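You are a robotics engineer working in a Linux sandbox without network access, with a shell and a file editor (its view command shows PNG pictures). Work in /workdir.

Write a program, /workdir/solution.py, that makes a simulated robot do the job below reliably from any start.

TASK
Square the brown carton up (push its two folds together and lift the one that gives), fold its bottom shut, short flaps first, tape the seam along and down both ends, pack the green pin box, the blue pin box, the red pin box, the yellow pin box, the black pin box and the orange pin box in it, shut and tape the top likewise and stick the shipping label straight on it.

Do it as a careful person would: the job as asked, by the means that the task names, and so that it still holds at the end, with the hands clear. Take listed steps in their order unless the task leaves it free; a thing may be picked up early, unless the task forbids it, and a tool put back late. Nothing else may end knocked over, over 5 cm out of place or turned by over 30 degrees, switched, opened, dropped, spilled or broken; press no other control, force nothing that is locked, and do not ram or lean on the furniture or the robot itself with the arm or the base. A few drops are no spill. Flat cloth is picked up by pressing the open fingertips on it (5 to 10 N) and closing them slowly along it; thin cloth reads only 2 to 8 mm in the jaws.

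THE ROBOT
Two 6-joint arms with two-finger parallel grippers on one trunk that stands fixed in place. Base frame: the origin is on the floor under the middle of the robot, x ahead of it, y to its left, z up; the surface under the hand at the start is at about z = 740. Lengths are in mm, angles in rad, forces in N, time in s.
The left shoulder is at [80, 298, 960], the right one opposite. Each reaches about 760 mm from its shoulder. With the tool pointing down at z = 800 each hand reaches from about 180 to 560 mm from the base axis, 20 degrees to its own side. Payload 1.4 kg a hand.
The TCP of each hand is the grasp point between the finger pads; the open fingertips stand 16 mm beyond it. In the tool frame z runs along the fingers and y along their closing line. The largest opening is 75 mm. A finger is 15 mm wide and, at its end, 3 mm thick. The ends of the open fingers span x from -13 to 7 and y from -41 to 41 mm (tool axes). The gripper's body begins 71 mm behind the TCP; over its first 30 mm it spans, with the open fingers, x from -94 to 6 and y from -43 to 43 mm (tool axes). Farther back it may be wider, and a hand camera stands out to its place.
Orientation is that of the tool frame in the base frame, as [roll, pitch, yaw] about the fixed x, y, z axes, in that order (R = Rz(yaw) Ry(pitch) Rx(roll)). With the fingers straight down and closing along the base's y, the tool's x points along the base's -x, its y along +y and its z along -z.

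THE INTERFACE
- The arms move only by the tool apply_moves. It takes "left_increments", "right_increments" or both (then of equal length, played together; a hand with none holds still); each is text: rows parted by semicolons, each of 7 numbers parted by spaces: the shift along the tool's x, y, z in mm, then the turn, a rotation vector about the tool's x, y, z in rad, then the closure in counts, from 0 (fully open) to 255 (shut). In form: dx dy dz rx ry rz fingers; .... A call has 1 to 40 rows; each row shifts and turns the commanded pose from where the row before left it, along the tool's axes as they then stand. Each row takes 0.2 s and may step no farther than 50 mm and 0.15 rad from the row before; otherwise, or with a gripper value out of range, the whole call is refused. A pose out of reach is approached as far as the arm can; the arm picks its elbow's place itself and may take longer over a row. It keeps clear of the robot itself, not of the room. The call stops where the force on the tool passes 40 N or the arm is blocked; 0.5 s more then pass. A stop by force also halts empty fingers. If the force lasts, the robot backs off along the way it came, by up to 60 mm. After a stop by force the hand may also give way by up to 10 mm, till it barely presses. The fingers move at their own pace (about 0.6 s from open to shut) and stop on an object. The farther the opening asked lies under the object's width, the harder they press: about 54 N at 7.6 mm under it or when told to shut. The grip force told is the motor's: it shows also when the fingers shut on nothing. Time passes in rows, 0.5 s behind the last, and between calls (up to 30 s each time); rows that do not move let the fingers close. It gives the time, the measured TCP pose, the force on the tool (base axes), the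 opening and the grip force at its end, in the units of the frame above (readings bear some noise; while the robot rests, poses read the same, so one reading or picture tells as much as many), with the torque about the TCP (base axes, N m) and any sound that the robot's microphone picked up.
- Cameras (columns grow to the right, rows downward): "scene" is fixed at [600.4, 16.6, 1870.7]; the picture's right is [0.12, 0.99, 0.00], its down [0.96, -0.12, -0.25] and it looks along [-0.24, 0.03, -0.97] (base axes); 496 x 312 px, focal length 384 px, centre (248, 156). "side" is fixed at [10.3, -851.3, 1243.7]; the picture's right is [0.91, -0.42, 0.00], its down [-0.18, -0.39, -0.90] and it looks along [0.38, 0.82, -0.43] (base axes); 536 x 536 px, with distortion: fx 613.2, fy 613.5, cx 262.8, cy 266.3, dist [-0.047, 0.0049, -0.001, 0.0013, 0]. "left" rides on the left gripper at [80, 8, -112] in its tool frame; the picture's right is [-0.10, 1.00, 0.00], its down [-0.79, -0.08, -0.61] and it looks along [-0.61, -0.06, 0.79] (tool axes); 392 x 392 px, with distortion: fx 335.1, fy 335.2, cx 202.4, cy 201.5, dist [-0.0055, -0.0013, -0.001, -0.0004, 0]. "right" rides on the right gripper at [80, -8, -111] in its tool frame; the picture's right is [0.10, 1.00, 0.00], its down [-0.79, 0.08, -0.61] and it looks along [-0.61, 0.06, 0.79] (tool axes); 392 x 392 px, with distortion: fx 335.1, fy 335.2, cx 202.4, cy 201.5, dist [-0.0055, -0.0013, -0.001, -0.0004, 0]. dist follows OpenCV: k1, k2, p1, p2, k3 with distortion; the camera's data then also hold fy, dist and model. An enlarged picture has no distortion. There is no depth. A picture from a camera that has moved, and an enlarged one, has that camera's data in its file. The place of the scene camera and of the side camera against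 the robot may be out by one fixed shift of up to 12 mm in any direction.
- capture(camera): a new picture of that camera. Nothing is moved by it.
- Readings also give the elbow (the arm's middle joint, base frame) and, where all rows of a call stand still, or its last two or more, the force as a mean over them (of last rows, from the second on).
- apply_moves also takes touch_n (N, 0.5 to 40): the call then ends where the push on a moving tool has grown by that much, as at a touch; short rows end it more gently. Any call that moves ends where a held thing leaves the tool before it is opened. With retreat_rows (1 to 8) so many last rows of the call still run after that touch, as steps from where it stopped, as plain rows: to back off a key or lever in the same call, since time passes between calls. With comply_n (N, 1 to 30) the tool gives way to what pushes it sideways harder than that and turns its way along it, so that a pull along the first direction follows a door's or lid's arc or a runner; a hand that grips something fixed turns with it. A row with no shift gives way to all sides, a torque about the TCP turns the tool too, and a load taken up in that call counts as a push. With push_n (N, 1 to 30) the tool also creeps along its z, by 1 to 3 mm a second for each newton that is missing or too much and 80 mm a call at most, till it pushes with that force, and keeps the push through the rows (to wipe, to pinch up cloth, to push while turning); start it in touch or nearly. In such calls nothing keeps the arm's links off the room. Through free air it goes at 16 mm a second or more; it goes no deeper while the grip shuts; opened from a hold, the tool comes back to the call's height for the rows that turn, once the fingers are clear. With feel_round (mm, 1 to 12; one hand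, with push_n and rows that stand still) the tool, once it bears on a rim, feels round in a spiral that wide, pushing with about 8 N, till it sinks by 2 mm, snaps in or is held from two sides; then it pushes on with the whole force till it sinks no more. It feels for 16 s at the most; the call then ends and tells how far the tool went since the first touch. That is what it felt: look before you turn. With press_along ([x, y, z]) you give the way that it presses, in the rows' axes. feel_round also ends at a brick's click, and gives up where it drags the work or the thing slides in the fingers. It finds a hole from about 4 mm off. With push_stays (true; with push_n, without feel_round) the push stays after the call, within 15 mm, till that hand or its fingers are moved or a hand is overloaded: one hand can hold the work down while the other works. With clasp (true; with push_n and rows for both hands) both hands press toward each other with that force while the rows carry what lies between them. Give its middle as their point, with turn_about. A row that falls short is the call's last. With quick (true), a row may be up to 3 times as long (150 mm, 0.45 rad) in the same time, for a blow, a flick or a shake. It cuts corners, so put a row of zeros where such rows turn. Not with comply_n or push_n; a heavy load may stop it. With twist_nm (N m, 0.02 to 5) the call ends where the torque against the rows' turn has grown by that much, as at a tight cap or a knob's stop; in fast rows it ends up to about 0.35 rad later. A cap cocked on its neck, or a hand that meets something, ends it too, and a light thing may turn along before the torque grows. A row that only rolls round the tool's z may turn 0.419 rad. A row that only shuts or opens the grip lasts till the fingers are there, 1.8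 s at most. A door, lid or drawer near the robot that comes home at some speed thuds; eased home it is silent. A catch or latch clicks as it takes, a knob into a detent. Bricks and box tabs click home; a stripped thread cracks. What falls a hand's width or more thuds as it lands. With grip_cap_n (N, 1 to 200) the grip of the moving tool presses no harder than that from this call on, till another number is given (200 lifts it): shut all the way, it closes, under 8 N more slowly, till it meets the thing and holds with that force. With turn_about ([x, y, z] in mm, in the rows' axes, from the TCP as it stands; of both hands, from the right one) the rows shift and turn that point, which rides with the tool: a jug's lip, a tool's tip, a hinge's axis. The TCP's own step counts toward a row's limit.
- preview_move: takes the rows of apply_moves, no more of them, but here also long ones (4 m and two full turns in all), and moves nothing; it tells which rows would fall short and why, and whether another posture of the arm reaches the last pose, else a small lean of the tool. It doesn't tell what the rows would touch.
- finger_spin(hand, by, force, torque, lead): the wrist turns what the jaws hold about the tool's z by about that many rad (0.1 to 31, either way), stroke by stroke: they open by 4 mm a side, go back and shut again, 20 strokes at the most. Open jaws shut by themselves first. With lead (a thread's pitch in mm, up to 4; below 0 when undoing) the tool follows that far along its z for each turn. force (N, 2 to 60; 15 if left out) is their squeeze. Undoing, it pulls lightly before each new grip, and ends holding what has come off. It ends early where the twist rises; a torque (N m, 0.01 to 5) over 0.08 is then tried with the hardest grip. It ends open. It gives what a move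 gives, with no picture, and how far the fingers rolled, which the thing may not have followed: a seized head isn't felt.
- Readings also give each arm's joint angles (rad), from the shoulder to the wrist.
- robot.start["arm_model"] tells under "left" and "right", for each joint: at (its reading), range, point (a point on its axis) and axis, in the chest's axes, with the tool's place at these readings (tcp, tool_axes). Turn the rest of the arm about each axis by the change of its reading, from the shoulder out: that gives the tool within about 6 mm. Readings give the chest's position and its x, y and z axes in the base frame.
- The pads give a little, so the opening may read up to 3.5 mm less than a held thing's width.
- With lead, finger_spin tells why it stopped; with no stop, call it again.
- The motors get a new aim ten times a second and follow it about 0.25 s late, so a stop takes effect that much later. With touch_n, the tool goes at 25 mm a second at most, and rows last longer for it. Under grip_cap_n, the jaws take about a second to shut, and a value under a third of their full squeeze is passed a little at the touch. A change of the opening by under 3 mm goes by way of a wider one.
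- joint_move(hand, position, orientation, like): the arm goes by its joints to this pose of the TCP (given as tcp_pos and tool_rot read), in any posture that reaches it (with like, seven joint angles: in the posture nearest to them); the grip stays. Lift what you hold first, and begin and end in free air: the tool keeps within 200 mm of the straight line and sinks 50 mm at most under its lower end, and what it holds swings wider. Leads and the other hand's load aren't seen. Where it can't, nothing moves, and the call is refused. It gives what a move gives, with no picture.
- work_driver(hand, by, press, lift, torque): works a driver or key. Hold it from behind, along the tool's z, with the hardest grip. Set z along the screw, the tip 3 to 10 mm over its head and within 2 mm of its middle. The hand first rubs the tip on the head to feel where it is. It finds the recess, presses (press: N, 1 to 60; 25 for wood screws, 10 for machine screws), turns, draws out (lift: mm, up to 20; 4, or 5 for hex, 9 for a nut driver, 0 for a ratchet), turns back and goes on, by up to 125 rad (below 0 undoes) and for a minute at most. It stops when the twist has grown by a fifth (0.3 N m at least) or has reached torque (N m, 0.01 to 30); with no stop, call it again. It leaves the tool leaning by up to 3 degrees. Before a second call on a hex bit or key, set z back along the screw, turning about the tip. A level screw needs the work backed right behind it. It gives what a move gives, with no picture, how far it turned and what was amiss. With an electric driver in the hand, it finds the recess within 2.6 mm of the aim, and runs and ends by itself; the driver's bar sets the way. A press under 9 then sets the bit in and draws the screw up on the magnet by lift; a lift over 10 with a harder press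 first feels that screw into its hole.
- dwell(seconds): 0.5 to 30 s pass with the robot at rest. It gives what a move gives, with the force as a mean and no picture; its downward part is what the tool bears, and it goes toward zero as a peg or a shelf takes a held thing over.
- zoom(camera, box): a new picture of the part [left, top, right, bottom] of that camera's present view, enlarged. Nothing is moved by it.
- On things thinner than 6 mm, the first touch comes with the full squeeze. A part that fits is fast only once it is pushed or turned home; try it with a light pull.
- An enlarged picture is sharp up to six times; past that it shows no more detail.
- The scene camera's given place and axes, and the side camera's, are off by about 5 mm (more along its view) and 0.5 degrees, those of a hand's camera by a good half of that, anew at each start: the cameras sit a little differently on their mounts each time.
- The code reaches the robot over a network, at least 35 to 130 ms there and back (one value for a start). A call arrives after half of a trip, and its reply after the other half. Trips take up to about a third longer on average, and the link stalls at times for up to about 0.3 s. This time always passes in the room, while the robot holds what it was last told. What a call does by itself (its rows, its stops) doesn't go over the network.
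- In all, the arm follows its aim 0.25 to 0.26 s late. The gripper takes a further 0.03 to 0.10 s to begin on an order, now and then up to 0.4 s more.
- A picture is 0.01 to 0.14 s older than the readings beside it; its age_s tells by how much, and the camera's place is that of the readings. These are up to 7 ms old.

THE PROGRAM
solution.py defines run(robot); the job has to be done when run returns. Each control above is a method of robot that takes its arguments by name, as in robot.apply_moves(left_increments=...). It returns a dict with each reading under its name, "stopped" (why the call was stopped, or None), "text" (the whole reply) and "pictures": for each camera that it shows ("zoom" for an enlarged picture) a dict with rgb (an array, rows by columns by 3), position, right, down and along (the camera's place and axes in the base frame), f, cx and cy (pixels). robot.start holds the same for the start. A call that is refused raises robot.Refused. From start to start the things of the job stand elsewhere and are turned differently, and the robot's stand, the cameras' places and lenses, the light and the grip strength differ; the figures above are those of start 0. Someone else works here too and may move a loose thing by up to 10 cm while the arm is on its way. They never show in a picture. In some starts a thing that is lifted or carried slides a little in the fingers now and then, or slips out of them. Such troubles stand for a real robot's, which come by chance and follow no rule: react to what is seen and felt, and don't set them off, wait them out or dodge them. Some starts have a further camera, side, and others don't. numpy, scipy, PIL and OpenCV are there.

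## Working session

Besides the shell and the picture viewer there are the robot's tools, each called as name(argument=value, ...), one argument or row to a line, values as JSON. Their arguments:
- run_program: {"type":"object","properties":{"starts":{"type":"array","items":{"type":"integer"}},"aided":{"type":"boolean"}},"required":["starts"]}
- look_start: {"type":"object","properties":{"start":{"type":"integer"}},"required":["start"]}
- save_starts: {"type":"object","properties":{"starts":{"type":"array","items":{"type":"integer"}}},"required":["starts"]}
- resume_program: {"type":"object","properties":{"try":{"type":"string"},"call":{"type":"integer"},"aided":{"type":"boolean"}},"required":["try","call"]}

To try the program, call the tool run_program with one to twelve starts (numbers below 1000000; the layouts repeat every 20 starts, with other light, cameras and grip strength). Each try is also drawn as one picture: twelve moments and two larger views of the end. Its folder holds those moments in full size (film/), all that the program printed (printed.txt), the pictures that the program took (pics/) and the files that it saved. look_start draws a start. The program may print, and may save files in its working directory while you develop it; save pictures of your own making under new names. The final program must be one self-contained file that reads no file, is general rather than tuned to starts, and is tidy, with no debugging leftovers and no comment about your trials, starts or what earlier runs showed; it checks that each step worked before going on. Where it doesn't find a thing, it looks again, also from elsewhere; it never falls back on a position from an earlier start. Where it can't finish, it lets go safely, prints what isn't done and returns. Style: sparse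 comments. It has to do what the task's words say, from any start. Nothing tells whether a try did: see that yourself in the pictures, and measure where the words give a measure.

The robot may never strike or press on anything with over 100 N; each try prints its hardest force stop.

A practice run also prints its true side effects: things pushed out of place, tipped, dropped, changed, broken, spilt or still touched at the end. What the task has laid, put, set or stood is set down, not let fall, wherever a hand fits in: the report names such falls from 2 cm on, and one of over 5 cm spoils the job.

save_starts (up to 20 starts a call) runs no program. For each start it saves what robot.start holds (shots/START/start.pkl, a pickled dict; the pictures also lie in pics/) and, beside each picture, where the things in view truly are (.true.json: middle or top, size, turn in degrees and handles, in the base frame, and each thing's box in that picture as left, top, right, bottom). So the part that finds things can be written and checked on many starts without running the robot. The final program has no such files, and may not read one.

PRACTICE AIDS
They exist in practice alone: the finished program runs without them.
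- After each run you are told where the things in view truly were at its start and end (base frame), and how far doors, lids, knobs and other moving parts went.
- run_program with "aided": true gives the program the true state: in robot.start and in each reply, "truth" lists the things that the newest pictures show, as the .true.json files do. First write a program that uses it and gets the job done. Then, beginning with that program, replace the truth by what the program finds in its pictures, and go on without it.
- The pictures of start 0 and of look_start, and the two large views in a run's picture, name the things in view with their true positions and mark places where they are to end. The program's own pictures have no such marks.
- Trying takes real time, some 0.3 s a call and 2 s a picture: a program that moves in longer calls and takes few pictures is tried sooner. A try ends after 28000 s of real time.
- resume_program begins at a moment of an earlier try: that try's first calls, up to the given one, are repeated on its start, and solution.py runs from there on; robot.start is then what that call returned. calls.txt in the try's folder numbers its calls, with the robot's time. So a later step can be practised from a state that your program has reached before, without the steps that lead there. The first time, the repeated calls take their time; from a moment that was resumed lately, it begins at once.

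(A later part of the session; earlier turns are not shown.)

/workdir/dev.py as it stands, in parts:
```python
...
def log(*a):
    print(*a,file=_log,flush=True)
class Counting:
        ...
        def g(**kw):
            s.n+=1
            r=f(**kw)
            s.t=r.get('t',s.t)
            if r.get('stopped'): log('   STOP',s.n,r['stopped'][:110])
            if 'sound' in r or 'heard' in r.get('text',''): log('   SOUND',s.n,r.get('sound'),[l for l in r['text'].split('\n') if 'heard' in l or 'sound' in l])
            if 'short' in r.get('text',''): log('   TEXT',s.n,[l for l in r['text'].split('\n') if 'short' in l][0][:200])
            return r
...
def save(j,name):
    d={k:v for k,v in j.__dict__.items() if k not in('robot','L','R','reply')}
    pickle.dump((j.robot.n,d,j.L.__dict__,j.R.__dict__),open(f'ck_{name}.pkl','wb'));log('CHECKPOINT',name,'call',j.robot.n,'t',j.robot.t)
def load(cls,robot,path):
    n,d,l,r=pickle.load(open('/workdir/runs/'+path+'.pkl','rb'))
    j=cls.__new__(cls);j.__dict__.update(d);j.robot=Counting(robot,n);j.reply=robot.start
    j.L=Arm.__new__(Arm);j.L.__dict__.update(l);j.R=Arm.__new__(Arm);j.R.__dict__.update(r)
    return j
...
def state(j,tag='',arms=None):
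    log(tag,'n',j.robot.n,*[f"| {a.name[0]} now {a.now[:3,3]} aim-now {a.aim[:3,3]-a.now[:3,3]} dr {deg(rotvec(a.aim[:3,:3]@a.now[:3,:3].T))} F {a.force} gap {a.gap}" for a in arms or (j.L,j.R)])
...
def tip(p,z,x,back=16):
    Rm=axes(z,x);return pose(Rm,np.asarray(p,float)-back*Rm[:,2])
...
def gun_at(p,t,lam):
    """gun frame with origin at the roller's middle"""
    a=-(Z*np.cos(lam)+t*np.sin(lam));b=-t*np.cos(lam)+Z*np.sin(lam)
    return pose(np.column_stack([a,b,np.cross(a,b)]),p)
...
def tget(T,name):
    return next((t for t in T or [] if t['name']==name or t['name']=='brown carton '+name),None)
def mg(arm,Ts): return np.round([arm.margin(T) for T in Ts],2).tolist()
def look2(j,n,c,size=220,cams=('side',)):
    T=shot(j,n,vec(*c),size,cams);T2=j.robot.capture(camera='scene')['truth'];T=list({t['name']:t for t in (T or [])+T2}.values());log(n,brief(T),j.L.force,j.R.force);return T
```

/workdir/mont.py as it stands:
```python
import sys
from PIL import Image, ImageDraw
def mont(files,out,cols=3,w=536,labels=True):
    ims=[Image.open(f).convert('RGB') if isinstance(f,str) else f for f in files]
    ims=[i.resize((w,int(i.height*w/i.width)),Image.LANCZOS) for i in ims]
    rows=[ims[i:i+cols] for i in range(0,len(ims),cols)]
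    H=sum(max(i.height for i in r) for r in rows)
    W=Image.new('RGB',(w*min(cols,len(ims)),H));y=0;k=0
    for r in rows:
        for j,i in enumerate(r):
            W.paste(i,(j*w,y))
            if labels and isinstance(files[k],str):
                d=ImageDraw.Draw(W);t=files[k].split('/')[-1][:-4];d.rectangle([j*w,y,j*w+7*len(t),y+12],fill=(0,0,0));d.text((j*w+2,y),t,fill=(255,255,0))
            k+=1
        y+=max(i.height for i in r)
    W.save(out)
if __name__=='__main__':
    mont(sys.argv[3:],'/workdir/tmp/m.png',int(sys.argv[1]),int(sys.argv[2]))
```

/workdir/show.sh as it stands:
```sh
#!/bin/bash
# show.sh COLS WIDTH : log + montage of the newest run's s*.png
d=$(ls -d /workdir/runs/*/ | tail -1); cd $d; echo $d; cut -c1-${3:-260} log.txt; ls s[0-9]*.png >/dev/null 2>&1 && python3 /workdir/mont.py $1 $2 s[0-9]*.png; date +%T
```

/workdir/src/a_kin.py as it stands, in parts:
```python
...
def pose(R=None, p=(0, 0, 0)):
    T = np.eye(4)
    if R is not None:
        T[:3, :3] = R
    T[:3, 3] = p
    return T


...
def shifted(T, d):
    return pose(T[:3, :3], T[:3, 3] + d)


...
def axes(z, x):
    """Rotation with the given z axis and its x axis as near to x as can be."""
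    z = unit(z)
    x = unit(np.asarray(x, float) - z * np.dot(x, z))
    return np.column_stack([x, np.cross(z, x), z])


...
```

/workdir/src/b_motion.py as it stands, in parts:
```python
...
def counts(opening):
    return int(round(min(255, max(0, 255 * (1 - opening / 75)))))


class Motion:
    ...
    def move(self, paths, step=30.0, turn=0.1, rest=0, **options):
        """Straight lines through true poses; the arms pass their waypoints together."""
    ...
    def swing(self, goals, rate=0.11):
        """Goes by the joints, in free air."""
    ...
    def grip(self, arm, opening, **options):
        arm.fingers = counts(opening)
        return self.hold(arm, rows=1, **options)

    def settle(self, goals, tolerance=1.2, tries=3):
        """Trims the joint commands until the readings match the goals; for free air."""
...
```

resume_program(
  try="026_start0",
  call=108,
  aided=true,
)

```text
start 0: the program ran to its end; ended at 201 s after 36 calls; force stops 0; side effects: none; picture: runs/027_start0/film.png
truly, at the start (base frame, mm): brown carton middle [435.0, 86.0, 742.0], turned -84.0 degrees; pin box middle [315.0, 317.0, 755.0], turned -93.0 degrees; brown carton inside top [393.0, 82.0, 823.0], turned -84.0 degrees; pin box middle [355.0, 459.0, 755.0], turned -163.0 degrees; pin box middle [396.0, 262.0, 755.0], turned -49.0 degrees; pin box middle [507.0, 438.0, 755.0], turned -114.0 degrees; pin box middle [525.0, 305.0, 755.0], turned -119.0 degrees; pin box middle [601.0, 437.0, 755.0], turned -71.0 degrees; shipping label middle [326.0, -472.0, 815.0], turned -85.0 degrees; brown carton front bottom flap middle [347.0, 78.0, 742.0], turned to 0.0 degrees (shut 90.0, open 0.0); brown carton left bottom flap middle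 [347.0, 108.0, 748.0], turned to 0.0 degrees (shut 90.0, open 0.0); brown carton back bottom flap middle [362.0, -81.0, 751.0], turned to 0.0 degrees (shut 90.0, open 0.0); brown carton right bottom flap middle [369.0, -111.0, 745.0], turned to -0.0 degrees (shut 90.0, open 0.0); brown carton left wall middle [432.0, 116.0, 748.0], turned to 2.0 degrees (shut 90.0, open 0.0); brown carton back wall middle [451.0, -73.0, 751.0], turned to 178.0 degrees (shut 90.0, open 0.0); brown carton right wall middle [454.0, -103.0, 745.0], turned to 2.0 degrees (shut 90.0, open 0.0)
truly, at the end (base frame, mm): brown carton middle [288.0, -125.0, 869.0], turned -55.0 degrees; pin box middle [315.0, 317.0, 755.0], turned -93.0 degrees; brown carton inside top [355.0, -78.0, 911.0], turned -55.0 degrees; pin box middle [355.0, 459.0, 755.0], turned -163.0 degrees; pin box middle [392.0, 282.0, 755.0], turned -47.0 degrees; pin box middle [507.0, 438.0, 755.0], turned -114.0 degrees; pin box middle [525.0, 305.0, 755.0], turned -119.0 degrees; pin box middle [601.0, 437.0, 755.0], turned -71.0 degrees; shipping label middle [326.0, -472.0, 815.0], turned -85.0 degrees; brown carton back bottom flap middle [424.0, -37.0, 958.0], turned to 1.2 degrees (shut 90.0, open 0.0); brown carton front bottom flap middle [314.0, -107.0, 941.0], turned to 53.3 degrees (shut 90.0, open 0.0); brown carton right bottom flap middle [399.0, -138.0, 908.0], turned to 98.0 degrees (shut 90.0, open 0.0); brown carton left bottom flap middle [314.0, -23.0, 907.0], turned to 98.7 degrees (shut 90.0, open 0.0); brown carton back wall middle [425.0, -36.0, 869.0], turned to 92.4 degrees (shut 90.0, open 0.0); brown carton right wall middle [421.0, -172.0, 869.0], turned to 87.6 degrees (shut 90.0, open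 0.0); brown carton left wall middle [292.0, 11.0, 869.0], turned to 87.6 degrees (shut 90.0, open 0.0)
truly, parts that move: brown carton front bottom flap turns from 90 (shut) to 0 (open) degrees: 0 at the start, -1.4 to 90.5 on the way, 53.3 at the end; brown carton left bottom flap turns from 90 (shut) to 0 (open) degrees: 0 at the start, 0 to 172 on the way, 98.7 at the end; brown carton back bottom flap turns from 90 (shut) to 0 (open) degrees: 0 at the start, -1.4 to 8.4 on the way, 1.2 at the end; brown carton right bottom flap turns from 90 (shut) to 0 (open) degrees: -0 at the start, -0 to 172 on the way, 98 at the end; brown carton left wall turns from 90 (shut) to 0 (open) degrees: 2 at the start, 2 to 91 on the way, 87.6 at the end; brown carton back wall turns from 90 (shut) to 0 (open) degrees: 178 at the start, 89 to 178 on the way, 92.4 at the end; brown carton right wall turns from 90 (shut) to 0 (open) degrees: 2 at the start, 2 to 91 on the way, 87.6 at the end; brown carton left top flap turns from 90 (shut) to 0 (open) degrees: 0 at the start, 0 to 0 on the way, 0 at the end
```

```bash
cd /workdir; ./show.sh 5 260
```

```text
/workdir/runs/027_start0/
pinch C[345, -50, 869] yaw-83 tilt90 rbf=149 rightW=89 lbf=156 leftW=89 ltf=0 rtf=-0 fbf=-1 ftf=1 [ 0.7 -2.2  0.9] [0.5 2.4 1.2]
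 n 112 | l now [367.9  55.9 894.5] aim-now [3.1 7.  9.5] dr [-0.  -1.5  0. ] F [ 0.7 -2.2  0.9] gap 28.1 | r now [ 399.1 -145.5  895.9] aim-now [ -1.1 -11.9   8.1] dr [-1.5 -0.6  0.1] F [0.5 2.4 1.2] gap 28.4
[[0.45, 0.14], [0.38, 0.05]]
moved C[335, -98, 879] yaw-56 tilt93 rbf=172 rightW=90 lbf=172 leftW=90 ltf=0 rtf=-0 fbf=-1 [ 0.5 -0.4  0.2] [-0.1 -0.4 -0.5]
 n 115 | l now [301.2  13.6 901.4] aim-now [0.1 2.8 1.6] dr [-0.1 -1.6 -0.2] F [ 0.5 -0.4  0.2] gap 8.8 | r now [ 429.4 -161.8  903.9] aim-now [-0.8 -3.7 -0.9] dr [-0.8 -0.1  0.7] F [-0.1 -0.4 -0.5] gap 7.2
rel C[333, -94, 869] yaw-56 tilt90 rbf=98 lbf=99 rightW=89 leftW=89 fbf=-1 bbf=-1 backW=91 [-0.9  1.  -0.8] [-0.1 -0.6 -0.9]
[400.6 -48.4 917. ]
[0.8, 1.01, 0.97] [0.75, 0.86, 0.92]
pre C[333, -94, 869] yaw-56 tilt90 bbf=-1 fbf=-1 backW=91 lbf=99 rbf=98 leftW=89 rightW=89 [-1.7  1.3 -0.4] [-0.8  0.4 -1.6]
 n 126 | l now [485.5  21.1 984.9] aim-now [-0.5  0.3  0.9] dr [-0.3 -0.   0.1] F [-1.7  1.3 -0.4] gap 0.0 | r now [ 305.5 -116.6  984.1] aim-now [2.  0.6 1.8] dr [ 0.1 -0.1 -0.2] F [-0.8  0.4 -1.6] gap 0.0
CHECKPOINT pre call 126 t 165.1
f30 C[330, -96, 869] yaw-55 tilt90 bbf=8 fbf=28 backW=92 rbf=98 lbf=99 leftW=88 rightW=88 [6.8 4.2 1.4] [-5.2 -4.   1.6]
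 n 129 | l now [463.7   5.1 968.8] aim-now [-20.2 -11.5  11.2] dr [-2.   2.2 -1.9] F [6.8 4.2 1.4] gap 0.0 | r now [342.1 -94.1 979.2] aim-now [7.5 6.1 1.8] dr [ 0.2 -1.4  0.3] F [-5.2 -4.   1.6] gap 0.0
f60 C[321, -102, 868] yaw-55 tilt90 bbf=6 fbf=62 backW=92 rbf=98 lbf=99 rightW=88 leftW=88 [6.8 5.2 3.4] [-4.7 -3.6  2.8]
 n 132 | l now [456.8  -1.9 951.7] aim-now [-32.4 -17.3   8.6] dr [-2.6  4.6 -4.2] F [6.8 5.2 3.4] gap 0.0 | r now [355.6 -85.2 955.8] aim-now [13.9 10.3  6.2] dr [ 1.5 -3.6  0.4] F [-4.7 -3.6  2.8] gap 0.0
f90 C[304, -111, 869] yaw-55 tilt90 fbf=90 bbf=2 backW=92 rbf=98 lbf=99 rightW=88 leftW=88 [3.6 2.1 1.9] [-3.4 -1.8  3.7]
 n 135 | l now [443.3  -9.6 923.6] aim-now [-27.3 -15.2   8.3] dr [-3.3  4.3 -4.1] F [3.6 2.1 1.9] gap 0.0 | r now [361.7 -77.5 931.2] aim-now [17.   8.5  3. ] dr [ 1.  -3.8  0. ] F [-3.4 -1.8  3.7] gap 0.0
press C[303, -112, 869] yaw-55 tilt90 fbf=90 backW=92 bbf=2 rbf=98 lbf=99 rightW=88 btf=-3 [4.2 2.2 2.8] [-2.7 -2.6  8.3]
 n 138 | l now [438.6  -5.7 912. ] aim-now [-22.7 -19.1  20. ] dr [-5.2  3.  -4.6] F [4.2 2.2 2.8] gap 0.0 | r now [361.6 -78.2 929.8] aim-now [17.   9.3  4.4] dr [ 1.4 -4.  -0. ] F [-2.7 -2.6  8.3] gap 0.0
CHECKPOINT shut call 138 t 176.4
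held C[303, -112, 869] yaw-55 tilt90 fbf=90 backW=92 bbf=2 rbf=98 lbf=99 btf=-3 rightW=88 [4.2 2.2 2.8] [-2.7 -2.6  8.3]
rel C[288, -125, 869] yaw-55 tilt90 bbf=1 fbf=53 rbf=98 lbf=99 backW=92 rightW=88 leftW=88 [-2.2  0.1 -0.7] [1.5 0.7 0.5]
CHECKPOINT roof call 144 t 200.5
17:37:09
```

View /workdir/tmp/m.png

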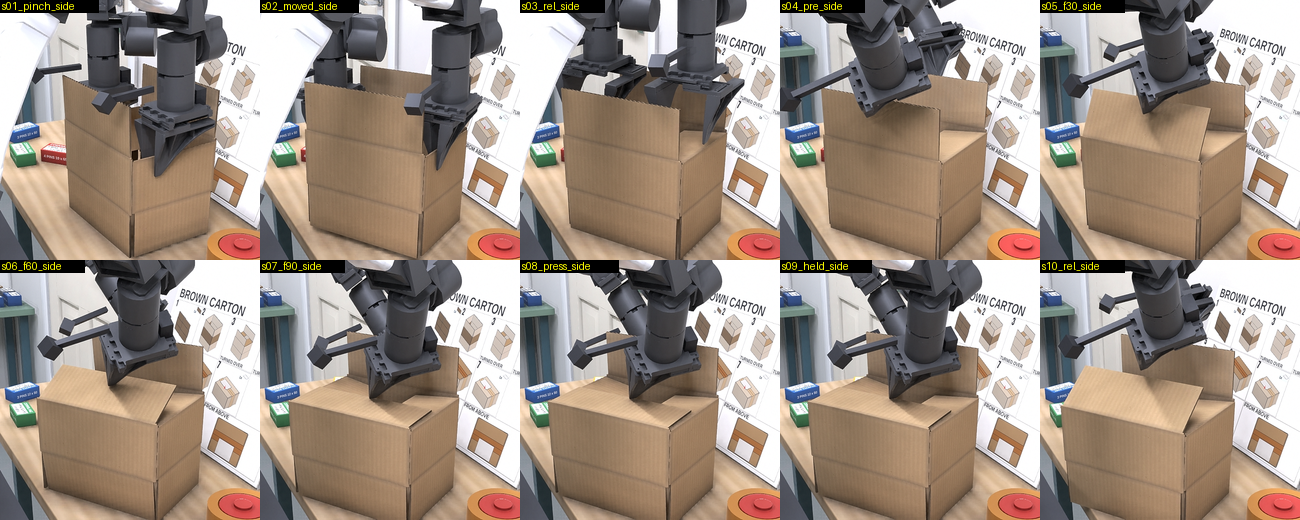

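```bash
cd /workdir
cat > solution.py <<'EOF'
exec(open('/workdir/dev.py').read())
def run(robot):
    j=load(Motion,robot,'027_start0/ck_pre');L,R=j.L,j.R;M=j.M
    look=lambda n:look2(j,n,(400,-40,920))
    psi=rad(35)
    def P(e,th,ph,W,rho=60,out=0,v=20):
        t,p=rad(th),rad(ph)
        up=lambda a:vec(-e*np.sin(a),0,np.cos(a));n=lambda a:vec(e*np.cos(a),0,np.sin(a))
        c=vec(e*80,v,0)+rho*up(t)+(3+out)*n(t)-W/2*n(p)
        return M@tip(c,-up(p)*np.cos(psi)-Y*np.sin(psi),Y)
    j.move({R:[shifted(R.aim,M[:3,:3]@vec(-20,-150,10)),tip([300,-300,900],[.3,0,-1],-X)],L:[shifted(L.aim,M[:3,:3]@vec(10,0,50)),P(1,0,0,3,105)]})
    for e in (1,-1):
        log(mg(L,[P(e,0,0,3,105),P(e,0,0,3),P(e,50,50,3),P(e,50,10,40),P(e,90,0,40)]))
        L.fingers=counts(40);j.move({L:P(e,0,0,3,105)});j.settle({L:L.aim});j.move({L:P(e,0,0,3)},step=15)
        j.grip(L,0);look('pinch');state(j,'',[L])
        L.loads={'p':(-Z*5,[0,0,10])}
        j.move({L:[P(e,t,t,3) for t in (10,20,30,40,50)]},turn=.09,rest=2);look('t50');state(j,'',[L])
        L.fingers=counts(36)
        j.move({L:[P(e,52,45,20),P(e,55,35,36),P(e,60,20,36),P(e,70,10,36),P(e,80,5,36),P(e,92,0,36)]},turn=.12,step=10,rest=3);look('t90');state(j,'',[L])
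        L.loads={}
        j.move({L:[P(e,70,0,36),P(e,50,0,36),shifted(P(e,45,0,36),Z*62)]});look('rel')
    def both(h,v=40): return M@tip([0,v,h],-Z*np.cos(psi)-Y*np.sin(psi),Y)
    L.fingers=counts(70);j.move({L:both(75)});j.settle({L:L.aim});save(j,'roof')
    L.loads={'p':(-Z*8,[0,0,14])};j.move({L:both(20)},step=10)
    L.fingers=counts(45);j.move({L:both(5)},step=5,rest=3);look('hold8');state(j,'',[L])
    L.loads={'p':(-Z*14,[0,0,14])};j.move({L:both(5)},step=5,rest=3);look('hold14');state(j,'',[L]);save(j,'hold')
    j.robot.dwell(seconds=15);look('held')
EOF
```

```text
(no output)
```

resume_program(
  try="027_start0",
  call=126,
  aided=true,
)

```text
start 0: the program ran to its end; ended at 222 s after 47 calls; force stops 0; side effects: pk carton left bottom is still touched; picture: runs/028_start0/film.png
truly, at the start (base frame, mm): brown carton middle [435.0, 86.0, 742.0], turned -84.0 degrees; pin box middle [315.0, 317.0, 755.0], turned -93.0 degrees; brown carton inside top [393.0, 82.0, 823.0], turned -84.0 degrees; pin box middle [355.0, 459.0, 755.0], turned -163.0 degrees; pin box middle [396.0, 262.0, 755.0], turned -49.0 degrees; pin box middle [507.0, 438.0, 755.0], turned -114.0 degrees; pin box middle [525.0, 305.0, 755.0], turned -119.0 degrees; pin box middle [601.0, 437.0, 755.0], turned -71.0 degrees; shipping label middle [326.0, -472.0, 815.0], turned -85.0 degrees; brown carton front bottom flap middle [347.0, 78.0, 742.0], turned to 0.0 degrees (shut 90.0, open 0.0); brown carton left bottom flap middle [347.0, 108.0, 748.0], turned to 0.0 degrees (shut 90.0, open 0.0); brown carton back bottom flap middle [362.0, -81.0, 751.0], turned to 0.0 degrees (shut 90.0, open 0.0); brown carton right bottom flap middle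 [369.0, -111.0, 745.0], turned to -0.0 degrees (shut 90.0, open 0.0); brown carton left wall middle [432.0, 116.0, 748.0], turned to 2.0 degrees (shut 90.0, open 0.0); brown carton back wall middle [451.0, -73.0, 751.0], turned to 178.0 degrees (shut 90.0, open 0.0); brown carton right wall middle [454.0, -103.0, 745.0], turned to 2.0 degrees (shut 90.0, open 0.0)
truly, at the end (base frame, mm): brown carton middle [316.0, -49.0, 869.0], turned -57.0 degrees; pin box middle [315.0, 317.0, 755.0], turned -93.0 degrees; pin box middle [355.0, 459.0, 755.0], turned -163.0 degrees; pin box middle [392.0, 282.0, 755.0], turned -47.0 degrees; pin box middle [507.0, 438.0, 755.0], turned -114.0 degrees; pin box middle [525.0, 305.0, 755.0], turned -119.0 degrees; pin box middle [601.0, 437.0, 755.0], turned -71.0 degrees; shipping label middle [326.0, -472.0, 815.0], turned -85.0 degrees; brown carton left bottom flap middle [342.0, 60.0, 886.0], turned to 132.9 degrees (shut 90.0, open 0.0); brown carton left wall middle [327.0, 86.0, 869.0], turned to 87.6 degrees (shut 90.0, open 0.0); brown carton front bottom flap middle [315.0, -50.0, 958.0], turned to -1.4 degrees (shut 90.0, open 0.0); brown carton left top flap middle [327.0, 86.0, 784.0], turned to -0.0 degrees (shut 90.0, open 0.0); brown carton back wall middle [458.0, 33.0, 869.0], turned to 92.4 degrees (shut 90.0, open 0.0); brown carton front top flap middle [317.0, -49.0, 780.0], turned to 1.3 degrees (shut 90.0, open 0.0); brown carton back bottom flap middle [445.0, 25.0, 955.0], turned to 21.6 degrees (shut 90.0, open 0.0); brown carton right bottom flap middle [427.0, -67.0, 908.0], turned to 97.6 degrees (shut 90.0, open 0.0)
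truly, parts that move: brown carton front bottom flap turns from 90 (shut) to 0 (open) degrees: 0 at the start, -1.5 to 0 on the way, -1.4 at the end; brown carton left bottom flap turns from 90 (shut) to 0 (open) degrees: 0 at the start, 0 to 172 on the way, 132.9 at the end; brown carton back bottom flap turns from 90 (shut) to 0 (open) degrees: 0 at the start, -1.3 to 48.4 on the way, 21.6 at the end; brown carton right bottom flap turns from 90 (shut) to 0 (open) degrees: -0 at the start, -0 to 172 on the way, 97.6 at the end; brown carton left wall turns from 90 (shut) to 0 (open) degrees: 2 at the start, 2 to 90.5 on the way, 87.6 at the end; brown carton back wall turns from 90 (shut) to 0 (open) degrees: 178 at the start, 90.2 to 178 on the way, 92.4 at the end; brown carton right wall turns from 90 (shut) to 0 (open) degrees: 2 at the start, 2 to 90.5 on the way, 87.6 at the end; brown carton left top flap turns from 90 (shut) to 0 (open) degrees: 0 at the start, 0 to 0 on the way, -0 at the end
```

```bash
cd /workdir; ./show.sh 6 230
```

```text
/workdir/runs/028_start0/
[0.54, 0.74, 0.87, 0.96, 1.04]
pinch C[332, -95, 869] yaw-56 tilt90 bbf=0 backW=91 lbf=99 rbf=98 leftW=89 fbf=-1 rightW=89 [ 1.7 -0.9  0.3] [ 0.9 -0.3  0.2]
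 n 135 | l now [451.4  22.2 989.6] aim-now [ 0.4 -0.9  0.5] dr [-0.2 -0.1 -0.1] F [ 1.7 -0.9  0.3] gap 2.4
t50 C[326, -98, 869] yaw-56 tilt90 bbf=48 lbf=99 backW=90 fbf=-1 rbf=98 leftW=90 rightW=90 [0.7 0.5 4.3] [ 0.7 -0.3  0.2]
 n 138 | l now [403.8  -8.4 967.2] aim-now [ 1.1 -1.9 -2.1] dr [ 0.9 -1.1 -0.2] F [0.7 0.5 4.3] gap 2.5
t90 C[301, -125, 869] yaw-50 tilt90 bbf=19 lbf=99 backW=92 rbf=98 leftW=88 fbf=-1 btf=-1 [-1.8  1.6 13.3] [ 0.9 -0.3  0.3]
 n 141 | l now [392.3 -12.1 951.2] aim-now [ -6.5 -11.  -20.2] dr [-2.   3.8 -2.3] F [-1.8  1.6 13.3] gap 35.7
rel C[294, -127, 869] yaw-50 tilt90 bbf=18 lbf=99 backW=92 rbf=98 fbf=-1 rightW=88 leftW=88 [-0.1 -0.6 -1.1] [0.7 0.2 1.2]
[0.66, 0.84, 0.54, 0.88, 1.04]
pinch C[294, -127, 869] yaw-50 tilt90 fbf=-1 lbf=99 bbf=18 rbf=98 leftW=88 backW=92 rightW=88 [ 0.4 -0.6  0.2] [ 0.6 -0.3  0.2]
 n 152 | l now [317.6 -70.2 986.4] aim-now [-0.9  0.4  3.7] dr [-0.4 -0.2  0.1] F [ 0.4 -0.6  0.2] gap 0.0
t50 C[325, -101, 892] yaw-52 tilt99 lbf=99 fbf=-1 bbf=41 leftW=88 rbf=98 backW=92 rightW=88 ftf=1 [-3.5  1.9  6.1] [ 0.7 -0.2  0.4]
 n 155 | l now [356.4 -32.6 967.9] aim-now [ 7.1 -5.6 -2.8] dr [-2.  -0.7 -0.4] F [-3.5  1.9  6.1] gap 0.0
t90 C[337, -49, 869] yaw-63 tilt90 lbf=100 fbf=-1 rbf=98 leftW=88 bbf=22 backW=92 ftf=1 rightW=88 [ 1.5 -0.8  0.5] [ 0.5 -0.2  0. ]
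 n 158 | l now [372.2 -12.1 908.8] aim-now [ 10.5 -13.2  22.2] dr [-3.7 -4.  -0.5] F [ 1.5 -0.8  0.5] gap 36.2
rel C[328, -55, 869] yaw-60 tilt90 fbf=-2 bbf=22 rbf=98 lbf=99 rightW=88 backW=92 leftW=88 [-0.5  1.4 -0.6] [1.2 0.1 0.9]
CHECKPOINT roof call 163 t 200.8
hold8 C[322, -59, 869] yaw-57 tilt90 lbf=113 leftW=88 fbf=-2 bbf=22 backW=92 rbf=98 ltf=-0 ftf=1 [ 0.3 -0.5  1.1] [0.6 0.2 0.2]
 n 167 | l now [353.9  11.2 911. ] aim-now [ 19.2 -18.8  24.1] dr [-5.  -5.1  0.4] F [ 0.3 -0.5  1.1] gap 45.3
hold14 C[316, -49, 869] yaw-57 tilt90 lbf=132 leftW=88 fbf=-1 ltf=-0 backW=92 ftf=1 bbf=22 rbf=98 [-0.2 -0.2  1.1] [ 0.4 -0.1  0.1]
 n 170 | l now [339.9  25.6 888.1] aim-now [ 33.2 -33.2  47. ] dr [-9.  -8.9  0.1] F [-0.2 -0.2  1.1] gap 45.3
CHECKPOINT hold call 170 t 206.0
held C[316, -49, 869] yaw-57 tilt90 lbf=133 leftW=88 fbf=-1 ltf=-0 backW=92 ftf=1 bbf=22 rbf=98 [-0.2 -0.2  1.1] [ 0.4 -0.1  0.1]
17:42:17
```

View /workdir/tmp/m.png

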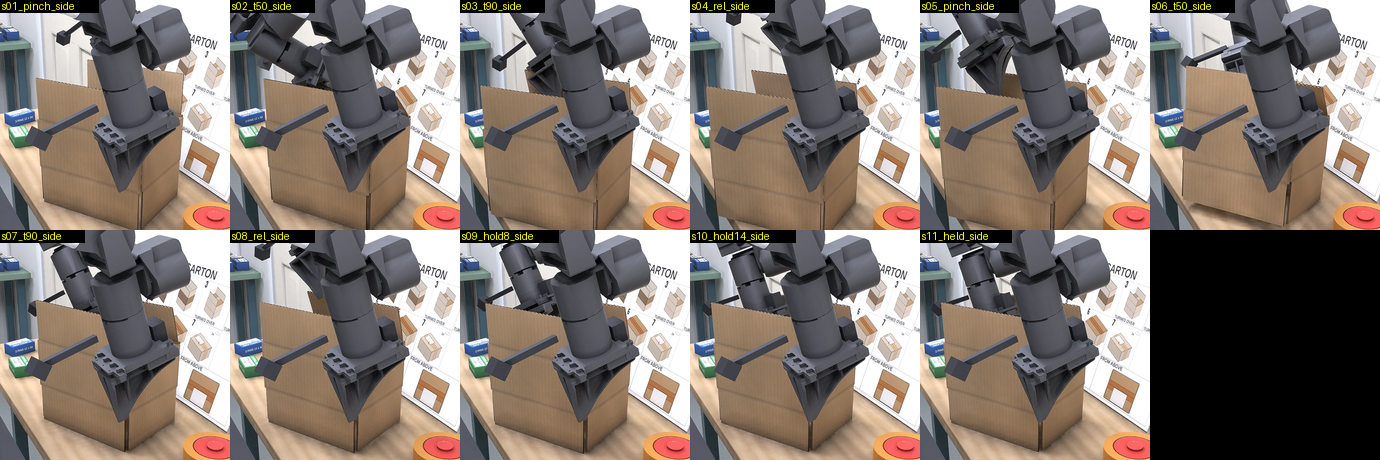

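```bash
cd /workdir
cat > solution.py <<'EOF'
exec(open('/workdir/dev.py').read())
def run(robot):
    j=load(Motion,robot,'027_start0/ck_pre');L,R=j.L,j.R;M=j.M;Mr=M[:3,:3]
    look=lambda n:look2(j,n,(400,-40,920))
    psi=rad(35)
    def P(e,th,ph,W,rho=60,out=0,v=15):
        t,p=rad(th),rad(ph)
        up=lambda a:vec(-e*np.sin(a),0,np.cos(a));n=lambda a:vec(e*np.cos(a),0,np.sin(a))
        c=vec(e*80,v,0)+rho*up(t)+(3+out)*n(t)-W/2*n(p)
        return M@tip(c,-up(p)*np.cos(psi)-Y*np.sin(psi),Y)
    def N(th,rho,out=0,v=0):
        t=rad(th);p=vec(-80,v,0)+rho*vec(np.sin(t),0,np.cos(t))+(8+out)*vec(-np.cos(t),0,np.sin(t))
        return M@tip(p,Y*.45-Z+X*np.tan(rad(np.interp(th,[0,90],[55,40]))),-X)
    tp=[0,0,14]
    j.move({R:N(0,-5,15),L:[shifted(L.aim,Mr@vec(10,0,50)),P(1,0,0,3,105)]})
    L.fingers=counts(40);j.settle({L:L.aim,R:R.aim});j.move({L:P(1,0,0,3)},step=15)
    j.grip(L,0)
    L.loads={'p':(-Z*5,tp)}
    j.move({L:[P(1,t,t,3) for t in (10,20,30,40,55)]},turn=.09,rest=2)
    j.move({R:N(0,-5,-3)},step=8,rest=2);look('t55');state(j);save(j,'t55')
    L.fingers=counts(30);L.loads={'p':(Mr@vec(-2.5,0,-7),tp)};R.loads={'p':(Mr@vec(2.5,0,0),tp)}
    j.move({L:[P(1,58,50,15),P(1,62,40,30),P(1,70,25,30)],R:R.aim},turn=.12,step=10,rest=2);look('t70');state(j)
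    L.loads={'p':(Mr@vec(0,0,-9),tp)};R.loads={}
    j.move({L:[P(1,80,10,30),P(1,90,-5,30)],R:R.aim},turn=.12,step=10,rest=1)
    L.fingers=255;L.loads={'p':(Mr@vec(0,0,-15),tp)}
    j.move({L:[P(1,90,-10,15,56,3),P(1,90,-15,0,54,3)],R:R.aim},turn=.12,step=10,rest=3);look('t90');state(j);save(j,'t90')
    j.move({R:[N(0,20,12),N(0,66,12,-5)]})
    for a,b,f in((0,30,4),(30,60,4),(60,90,6)):
        d=vec(np.cos(rad(b)),0,-np.sin(rad(b)))*f
        R.loads={'p':(Mr@d,tp)};L.loads={'p':(Mr@vec(-d[0]*.7,0,-15),tp)}
        j.move({R:[N(t,np.interp(t,[0,90],[66,55]),0,np.interp(t,[0,90],[-5,-35])) for t in np.linspace(a,b,4)],L:L.aim},step=8,rest=3);look(f'f{b}');state(j)
    L.fingers=counts(50)
    j.move({L:[P(1,90,-12,25,54,3),P(1,90,-6,50,54,3),P(1,90,0,50,54,3)]},step=8,rest=2);look('both');state(j)
    R.loads={};j.move({R:[shifted(R.aim,Mr@vec(-20,-40,50)),tip([300,-300,900],[.3,0,-1],-X)]});look('hold');state(j);save(j,'hold')
EOF
```

```text
(no output)
```

resume_program(
  try="027_start0",
  call=126,
  aided=true,
)

```text
start 0: the program ran to its end; ended at 200 s after 31 calls; force stops 0; side effects: pk carton back bottom is still touched; pk carton front bottom is still touched; picture: runs/029_start0/film.png
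truly, at the start (base frame, mm): brown carton middle [435.0, 86.0, 742.0], turned -84.0 degrees; pin box middle [315.0, 317.0, 755.0], turned -93.0 degrees; brown carton inside top [393.0, 82.0, 823.0], turned -84.0 degrees; pin box middle [355.0, 459.0, 755.0], turned -163.0 degrees; pin box middle [396.0, 262.0, 755.0], turned -49.0 degrees; pin box middle [507.0, 438.0, 755.0], turned -114.0 degrees; pin box middle [525.0, 305.0, 755.0], turned -119.0 degrees; pin box middle [601.0, 437.0, 755.0], turned -71.0 degrees; shipping label middle [326.0, -472.0, 815.0], turned -85.0 degrees; brown carton front bottom flap middle [347.0, 78.0, 742.0], turned to 0.0 degrees (shut 90.0, open 0.0); brown carton left bottom flap middle [347.0, 108.0, 748.0], turned to 0.0 degrees (shut 90.0, open 0.0); brown carton back bottom flap middle [362.0, -81.0, 751.0], turned to 0.0 degrees (shut 90.0, open 0.0); brown carton right bottom flap middle [369.0, -111.0, 745.0], turned to -0.0 degrees (shut 90.0, open 0.0); brown carton left wall middle [432.0, 116.0, 748.0], turned to 2.0 degrees (shut 90.0, open 0.0); brown carton back wall middle [451.0, -73.0, 751.0], turned to 178.0 degrees (shut 90.0, open 0.0); brown carton right wall middle [454.0, -103.0, 745.0], turned to 2.0 degrees (shut 90.0, open 0.0)
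truly, at the end (base frame, mm): brown carton middle [324.0, -101.0, 868.0], turned -54.0 degrees; pin box middle [315.0, 317.0, 755.0], turned -93.0 degrees; pin box middle [355.0, 459.0, 755.0], turned -163.0 degrees; pin box middle [392.0, 282.0, 755.0], turned -47.0 degrees; pin box middle [507.0, 438.0, 755.0], turned -114.0 degrees; pin box middle [525.0, 305.0, 755.0], turned -119.0 degrees; pin box middle [601.0, 437.0, 755.0], turned -71.0 degrees; shipping label middle [326.0, -472.0, 815.0], turned -85.0 degrees; brown carton back bottom flap middle [425.0, -30.0, 916.0], turned to 90.9 degrees (shut 90.0, open 0.0); brown carton left bottom flap middle [349.0, 5.0, 906.0], turned to 99.4 degrees (shut 90.0, open 0.0); brown carton front bottom flap middle [357.0, -77.0, 923.0], turned to 81.6 degrees (shut 90.0, open 0.0); brown carton back wall middle [458.0, -6.0, 869.0], turned to 90.4 degrees (shut 90.0, open 0.0); brown carton right bottom flap middle [433.0, -112.0, 905.0], turned to 101.4 degrees (shut 90.0, open 0.0); brown carton right wall middle [456.0, -144.0, 869.0], turned to 89.6 degrees (shut 90.0, open 0.0); brown carton back top flap middle [461.0, -3.0, 780.0], turned to -6.2 degrees (shut 90.0, open 0.0); brown carton left top flap middle [326.0, 38.0, 784.0], turned to 0.0 degrees (shut 90.0, open 0.0)
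truly, parts that move: brown carton front bottom flap turns from 90 (shut) to 0 (open) degrees: 0 at the start, -3.7 to 81.7 on the way, 81.6 at the end; brown carton left bottom flap turns from 90 (shut) to 0 (open) degrees: 0 at the start, 0 to 99.4 on the way, 99.4 at the end; brown carton back bottom flap turns from 90 (shut) to 0 (open) degrees: 0 at the start, -1.3 to 90.9 on the way, 90.9 at the end; brown carton right bottom flap turns from 90 (shut) to 0 (open) degrees: -0 at the start, -0 to 101.4 on the way, 101.4 at the end; brown carton left wall turns from 90 (shut) to 0 (open) degrees: 2 at the start, 2 to 89.6 on the way, 89.6 at the end; brown carton back wall turns from 90 (shut) to 0 (open) degrees: 178 at the start, 90.2 to 178 on the way, 90.4 at the end; brown carton right wall turns from 90 (shut) to 0 (open) degrees: 2 at the start, 2 to 89.8 on the way, 89.6 at the end; brown carton back top flap turns from 90 (shut) to 0 (open) degrees: 0.8 at the start, -6.2 to 2.6 on the way, -6.2 at the end
```

```bash
cd /workdir; ./show.sh 4 300
```

```text
/workdir/runs/029_start0/
t55 C[335, -92, 869] yaw-55 tilt87 bbf=50 fbf=-4 lbf=99 backW=90 rbf=98 ftf=-9 rightW=90 [2.8 1.  7.6] [-4.8 -4.3  3.5]
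 n 134 | l now [407.2 -10.9 970.9] aim-now [ -2.8  -5.8 -10.8] dr [ 1.6  0.1 -1.3] F [2.8 1.  7.6] gap 2.7 | r now [ 316.6 -109.   918.6] aim-now [5.2 2.7 2.3] dr [ 0.1 -0.3 -0.3] F [-4.8 -4.3  3.5] gap 0.0
CHECKPOINT t55 call 134 t 177.9
t70 C[333, -94, 869] yaw-55 tilt90 fbf=-1 bbf=82 lbf=99 rbf=98 backW=90 leftW=90 ftf=-1 [2.  1.1 4.2] [-3.3 -2.3  0.5]
 n 137 | l now [387.6 -22.6 941.4] aim-now [ 4.  -2.7  4.5] dr [-1.6 -0.1  0.7] F [2.  1.1 4.2] gap 29.9 | r now [ 318.6 -109.1  918.2] aim-now [3.2 2.8 2.7] dr [ 0.3 -0.3 -0. ] F [-3.3 -2.3  0.5] gap 0.0
t90 C[333, -94, 869] yaw-54 tilt90 bbf=91 fbf=-1 lbf=99 backW=90 rbf=99 leftW=90 ftf=-1 rightW=90 [-1.9  1.5 14.5] [-1.2 -0.9 -0.3]
 n 141 | l now [408.3  -5.9 937.6] aim-now [ 3.1 -6.  -1.9] dr [-1.9  0.8  0. ] F [-1.9  1.5 14.5] gap 0.0 | r now [ 317.2 -108.5  917.4] aim-now [4.6 2.2 3.5] dr [ 0.4 -0.5 -0.2] F [-1.2 -0.9 -0.3] gap 0.0
CHECKPOINT t90 call 141 t 184.6
f30 C[334, -93, 869] yaw-54 tilt90 fbf=22 bbf=91 lbf=99 backW=90 rbf=101 leftW=90 rightW=90 btf=2 [ 1.6  2.7 16.4] [-5.3 -1.5  1.7]
 n 145 | l now [407.5  -7.  937.8] aim-now [ 3.9 -4.9 -2.2] dr [-1.5  0.5  0.1] F [ 1.6  2.7 16.4] gap 0.0 | r now [346.3 -99.4 981.7] aim-now [ 9.1 -2.9  3.2] dr [-0.8 -1.3 -1.4] F [-5.3 -1.5  1.7] gap 0.0
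f60 C[335, -92, 869] yaw-54 tilt90 fbf=45 bbf=91 lbf=99 backW=90 rbf=101 leftW=90 rightW=90 btf=3 [ 0.7  1.8 16. ] [-5.1  0.8  3.7]
 n 148 | l now [409.4  -5.9 938. ] aim-now [ 2.1 -6.1 -2.4] dr [-1.5  0.7 -0.2] F [ 0.7  1.8 16. ] gap 0.0 | r now [367.  -87.7 968.1] aim-now [ 13.8 -10.1  -4. ] dr [-2.8 -1.5 -2.7] F [-5.1  0.8  3.7] gap 0.0
f90 C[335, -92, 869] yaw-54 tilt90 fbf=76 bbf=91 lbf=99 rbf=101 backW=90 leftW=90 rightW=90 btf=2 [-0.9  0.9 14.5] [-2.6  2.7  5.8]
 n 151 | l now [409.3  -5.7 938.2] aim-now [ 2.1 -6.2 -2.5] dr [-1.5  0.7 -0.1] F [-0.9  0.9 14.5] gap 0.0 | r now [379.  -88.7 941.6] aim-now [ 15.2 -12.5  -5. ] dr [-3.1 -2.  -2.3] F [-2.6  2.7  5.8] gap 0.0
both C[328, -98, 869] yaw-54 tilt90 fbf=82 bbf=91 lbf=99 rbf=101 backW=90 leftW=90 rightW=90 [ 3.1  3.7 15.3] [-3.5  0.7  7.3]
 n 154 | l now [399.4 -11.  938.4] aim-now [-11.5 -16.8  -2.3] dr [-2.   1.4 -1.7] F [ 3.1  3.7 15.3] gap 49.7 | r now [373.2 -94.6 936.5] aim-now [21.1 -6.6  0.1] dr [-2.  -4.3 -1.9] F [-3.5  0.7  7.3] gap 0.0
hold C[324, -101, 868] yaw-54 tilt90 bbf=91 lbf=99 fbf=82 backW=90 rbf=101 rightW=90 btf=-6 ltf=0 [ 2.1  3.  15.1] [-0.3 -0.3 -1.3]
 n 157 | l now [395.3 -14.  938.4] aim-now [ -7.4 -13.8  -2.3] dr [-1.8  1.  -1.6] F [ 2.1  3.  15.1] gap 49.5 | r now [ 294.6 -298.   913.7] aim-now [ 0.8 -2.   1.6] dr [-0.4 -0.1 -0.8] F [-0.3 -0.3 -1.3] gap 0.0
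CHECKPOINT hold call 157 t 200.1
17:45:58
```

View /workdir/tmp/m.png

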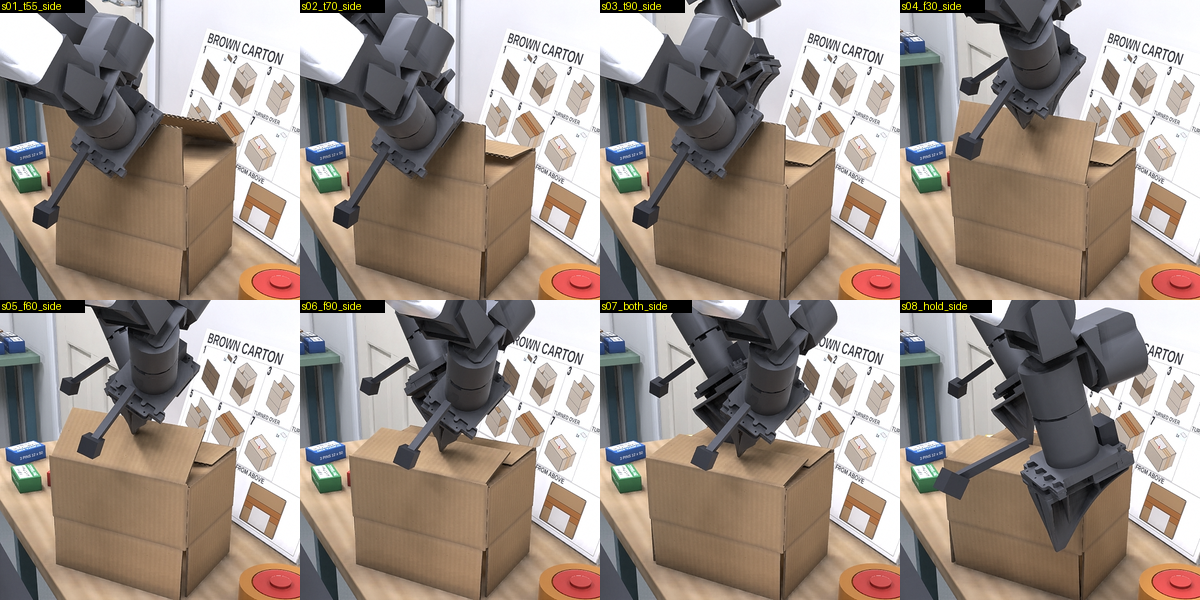

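```bash
cd /workdir; cat >> dev.py <<'EOF'
def flipped(ph,a0):
    s,c=np.sin(rad(ph)),np.cos(rad(ph));return pose(axes([s,0,-c],[c,0,s]),[a0,33.3,-2])
def natural(ph,a0):
    s,c=np.sin(rad(ph)),np.cos(rad(ph));return pose(axes([s,0,-c],[-c,0,-s]),[a0,33.3,-2])
def gun_pose(T):
    t=tget(T,'red tape gun');return pose(rz(rad(t['yaw'])),t['centre'])@pose(None,[141.5,-50.5,0])
EOF
cat > solution.py <<'EOF'
exec(open('/workdir/dev.py').read())
def run(robot):
    j=load(Motion,robot,'029_start0/ck_t90');L,R=j.L,j.R;M=j.M;Mr=M[:3,:3]
    look=lambda n,c=(400,-40,920),s=220:look2(j,n,c,s)
    psi=rad(35)
    def P(e,th,ph,W,rho=60,out=0,v=15):
        t,p=rad(th),rad(ph)
        up=lambda a:vec(-e*np.sin(a),0,np.cos(a));n=lambda a:vec(e*np.cos(a),0,np.sin(a))
        c=vec(e*80,v,0)+rho*up(t)+(3+out)*n(t)-W/2*n(p)
        return M@tip(c,-up(p)*np.cos(psi)-Y*np.sin(psi),Y)
    def N(th,rho,out=0,v=0):
        t=rad(th);p=vec(-80,v,0)+rho*vec(np.sin(t),0,np.cos(t))+(6+out)*vec(-np.cos(t),0,np.sin(t))
        return M@tip(p,Y*.7-Z+X*np.tan(rad(np.interp(th,[0,90],[55,45]))),-X)
    tp=[0,0,14]
    j.move({R:[N(0,20,12,-30),N(0,66,12,-60)]})
    for a,b,f in((0,30,4),(30,60,5),(60,90,9)):
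        d=vec(np.cos(rad(b)),0,-np.sin(rad(b)))*f
        R.loads={'p':(Mr@d,tp)};L.loads={'p':(Mr@vec(-d[0]*.7,0,-15),tp)}
        j.move({R:[N(t,np.interp(t,[0,90],[66,60]),0,-65) for t in np.linspace(a,b,4)],L:L.aim},step=8,rest=3)
    look(f'f{b}');state(j)
    L.fingers=counts(50)
    j.move({L:[P(1,90,-14,25,54,3),P(1,90,-8,50,54,3),P(1,90,0,50,54,3)]},step=8,rest=2);look('both');state(j)
    R.loads={};j.move({R:[shifted(R.aim,Mr@vec(-20,-40,50)),tip([330,-300,900],[.3,0,-1],-X)]});look('hold');state(j);save(j,'hold')
    G=pose(rz(rad(-5)),[457,-279,769])@pose(None,[141.5,-50.5,0])
    def pick(T,H):
        R.fingers=counts(55);j.swing({R:shifted(T,Z*110)});j.move({R:shifted(T,Z*45)});j.settle({R:R.aim});j.move({R:T},step=15);j.settle({R:T})
        j.grip(R,0);R.loads={'w':(Z*4.8,at(inv(H),[-125,45,0]))};j.move({R:shifted(T,Z*50)},step=15,rest=2)
    H=natural(30,-190);pick(G@H,H)
    G2=pose(rz(rad(-65)),[430,-330,769])@pose(None,[190,-33.3,0]);log(mg(R,[G2@H,G2@flipped(20,-190),shifted(G2@flipped(20,-190),Z*110)]))
    j.move({R:[shifted(G@H,Z*70),shifted(G2@H,Z*70),shifted(G2@H,Z*15)]});j.settle({R:R.aim});j.move({R:G2@H},step=8)
    R.loads={};j.move({R:G2@H},rest=2);j.grip(R,55);j.move({R:shifted(G2@H,Z*110)})
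    T=look('turned',(430,-350,800));G2=gun_pose(T);j.G2=G2
    H=flipped(20,-190);j.H=H;R.bias*=0;pick(G2@H,H);T=look('flip',(430,-350,800));log(at(R.now@inv(H),[-141.5,50.5,0]));state(j)
    t=Mr[:,1];g=lambda s,h,lam:gun_at(at(M,[0,s,3+h]),t,rad(lam))@H
    log(mg(R,[g(-190,30,15),g(-125,-45,15),g(-120,12,20),g(0,12,35),g(125,12,48),g(128,-65,48),g(128,-65,28)]))
    j.move({R:shifted(G2@H,Z*190)});j.swing({R:g(-220,20,15)});j.move({R:g(-150,-45,15)});j.settle({R:R.aim});T=look('ready',(440,-140,930));log(at(R.now@inv(H),[-141.5,50.5,0]));state(j);save(j,'ready')
EOF
```

```text
(no output)
```

resume_program(
  try="029_start0",
  call=141,
  aided=true,
)

```text
start 0: the program ran to its end; ended at 245 s after 49 calls; force stops 0; side effects: pk carton back bottom is still touched; pk carton front bottom is still touched; pk gun is still touched; picture: runs/030_start0/film.png
truly, at the start (base frame, mm): brown carton middle [435.0, 86.0, 742.0], turned -84.0 degrees; pin box middle [315.0, 317.0, 755.0], turned -93.0 degrees; brown carton inside top [393.0, 82.0, 823.0], turned -84.0 degrees; pin box middle [355.0, 459.0, 755.0], turned -163.0 degrees; pin box middle [396.0, 262.0, 755.0], turned -49.0 degrees; pin box middle [507.0, 438.0, 755.0], turned -114.0 degrees; pin box middle [525.0, 305.0, 755.0], turned -119.0 degrees; pin box middle [601.0, 437.0, 755.0], turned -71.0 degrees; shipping label middle [326.0, -472.0, 815.0], turned -85.0 degrees; brown carton front bottom flap middle [347.0, 78.0, 742.0], turned to 0.0 degrees (shut 90.0, open 0.0); brown carton left bottom flap middle [347.0, 108.0, 748.0], turned to 0.0 degrees (shut 90.0, open 0.0); brown carton back bottom flap middle [362.0, -81.0, 751.0], turned to 0.0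 degrees (shut 90.0, open 0.0); brown carton right bottom flap middle [369.0, -111.0, 745.0], turned to -0.0 degrees (shut 90.0, open 0.0); brown carton left wall middle [432.0, 116.0, 748.0], turned to 2.0 degrees (shut 90.0, open 0.0); brown carton back wall middle [451.0, -73.0, 751.0], turned to 178.0 degrees (shut 90.0, open 0.0); brown carton right wall middle [454.0, -103.0, 745.0], turned to 2.0 degrees (shut 90.0, open 0.0)
truly, at the end (base frame, mm): brown carton middle [334.0, -93.0, 869.0], turned -54.0 degrees; pin box middle [315.0, 317.0, 755.0], turned -93.0 degrees; brown carton inside top [400.0, -45.0, 911.0], turned -54.0 degrees; pin box middle [355.0, 459.0, 755.0], turned -163.0 degrees; pin box middle [392.0, 282.0, 755.0], turned -47.0 degrees; pin box middle [507.0, 438.0, 755.0], turned -114.0 degrees; pin box middle [525.0, 305.0, 755.0], turned -119.0 degrees; pin box middle [601.0, 437.0, 755.0], turned -71.0 degrees; shipping label middle [326.0, -472.0, 815.0], turned -85.0 degrees; brown carton front bottom flap middle [367.0, -69.0, 916.0], turned to 90.9 degrees (shut 90.0, open 0.0); brown carton back bottom flap middle [435.0, -22.0, 916.0], turned to 90.8 degrees (shut 90.0, open 0.0); brown carton left bottom flap middle [358.0, 13.0, 904.0], turned to 102.5 degrees (shut 90.0, open 0.0); red tape gun middle [494.0, -182.0, 1030.0], turned -54.0 degrees; brown carton right bottom flap middle [443.0, -104.0, 906.0], turned to 100.3 degrees (shut 90.0, open 0.0); brown carton left wall middle [336.0, 45.0, 869.0], turned to 89.3 degrees (shut 90.0, open 0.0); brown carton back wall middle [468.0, 2.0, 869.0], turned to 90.7 degrees (shut 90.0, open 0.0)
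truly, parts that move: brown carton front bottom flap turns from 90 (shut) to 0 (open) degrees: 0 at the start, -3.7 to 90.9 on the way, 90.9 at the end; brown carton left bottom flap turns from 90 (shut) to 0 (open) degrees: 0 at the start, 0 to 102.5 on the way, 102.5 at the end; brown carton back bottom flap turns from 90 (shut) to 0 (open) degrees: 0 at the start, -1.3 to 90.9 on the way, 90.8 at the end; brown carton right bottom flap turns from 90 (shut) to 0 (open) degrees: -0 at the start, -0 to 102 on the way, 100.3 at the end; brown carton left wall turns from 90 (shut) to 0 (open) degrees: 2 at the start, 2 to 89.3 on the way, 89.3 at the end; brown carton back wall turns from 90 (shut) to 0 (open) degrees: 178 at the start, 90.2 to 178 on the way, 90.7 at the end; brown carton right wall turns from 90 (shut) to 0 (open) degrees: 2 at the start, 2 to 89.8 on the way, 89.3 at the end; brown carton back top flap turns from 90 (shut) to 0 (open) degrees: 0.8 at the start, -0 to 2.9 on the way, -0 at the end
```

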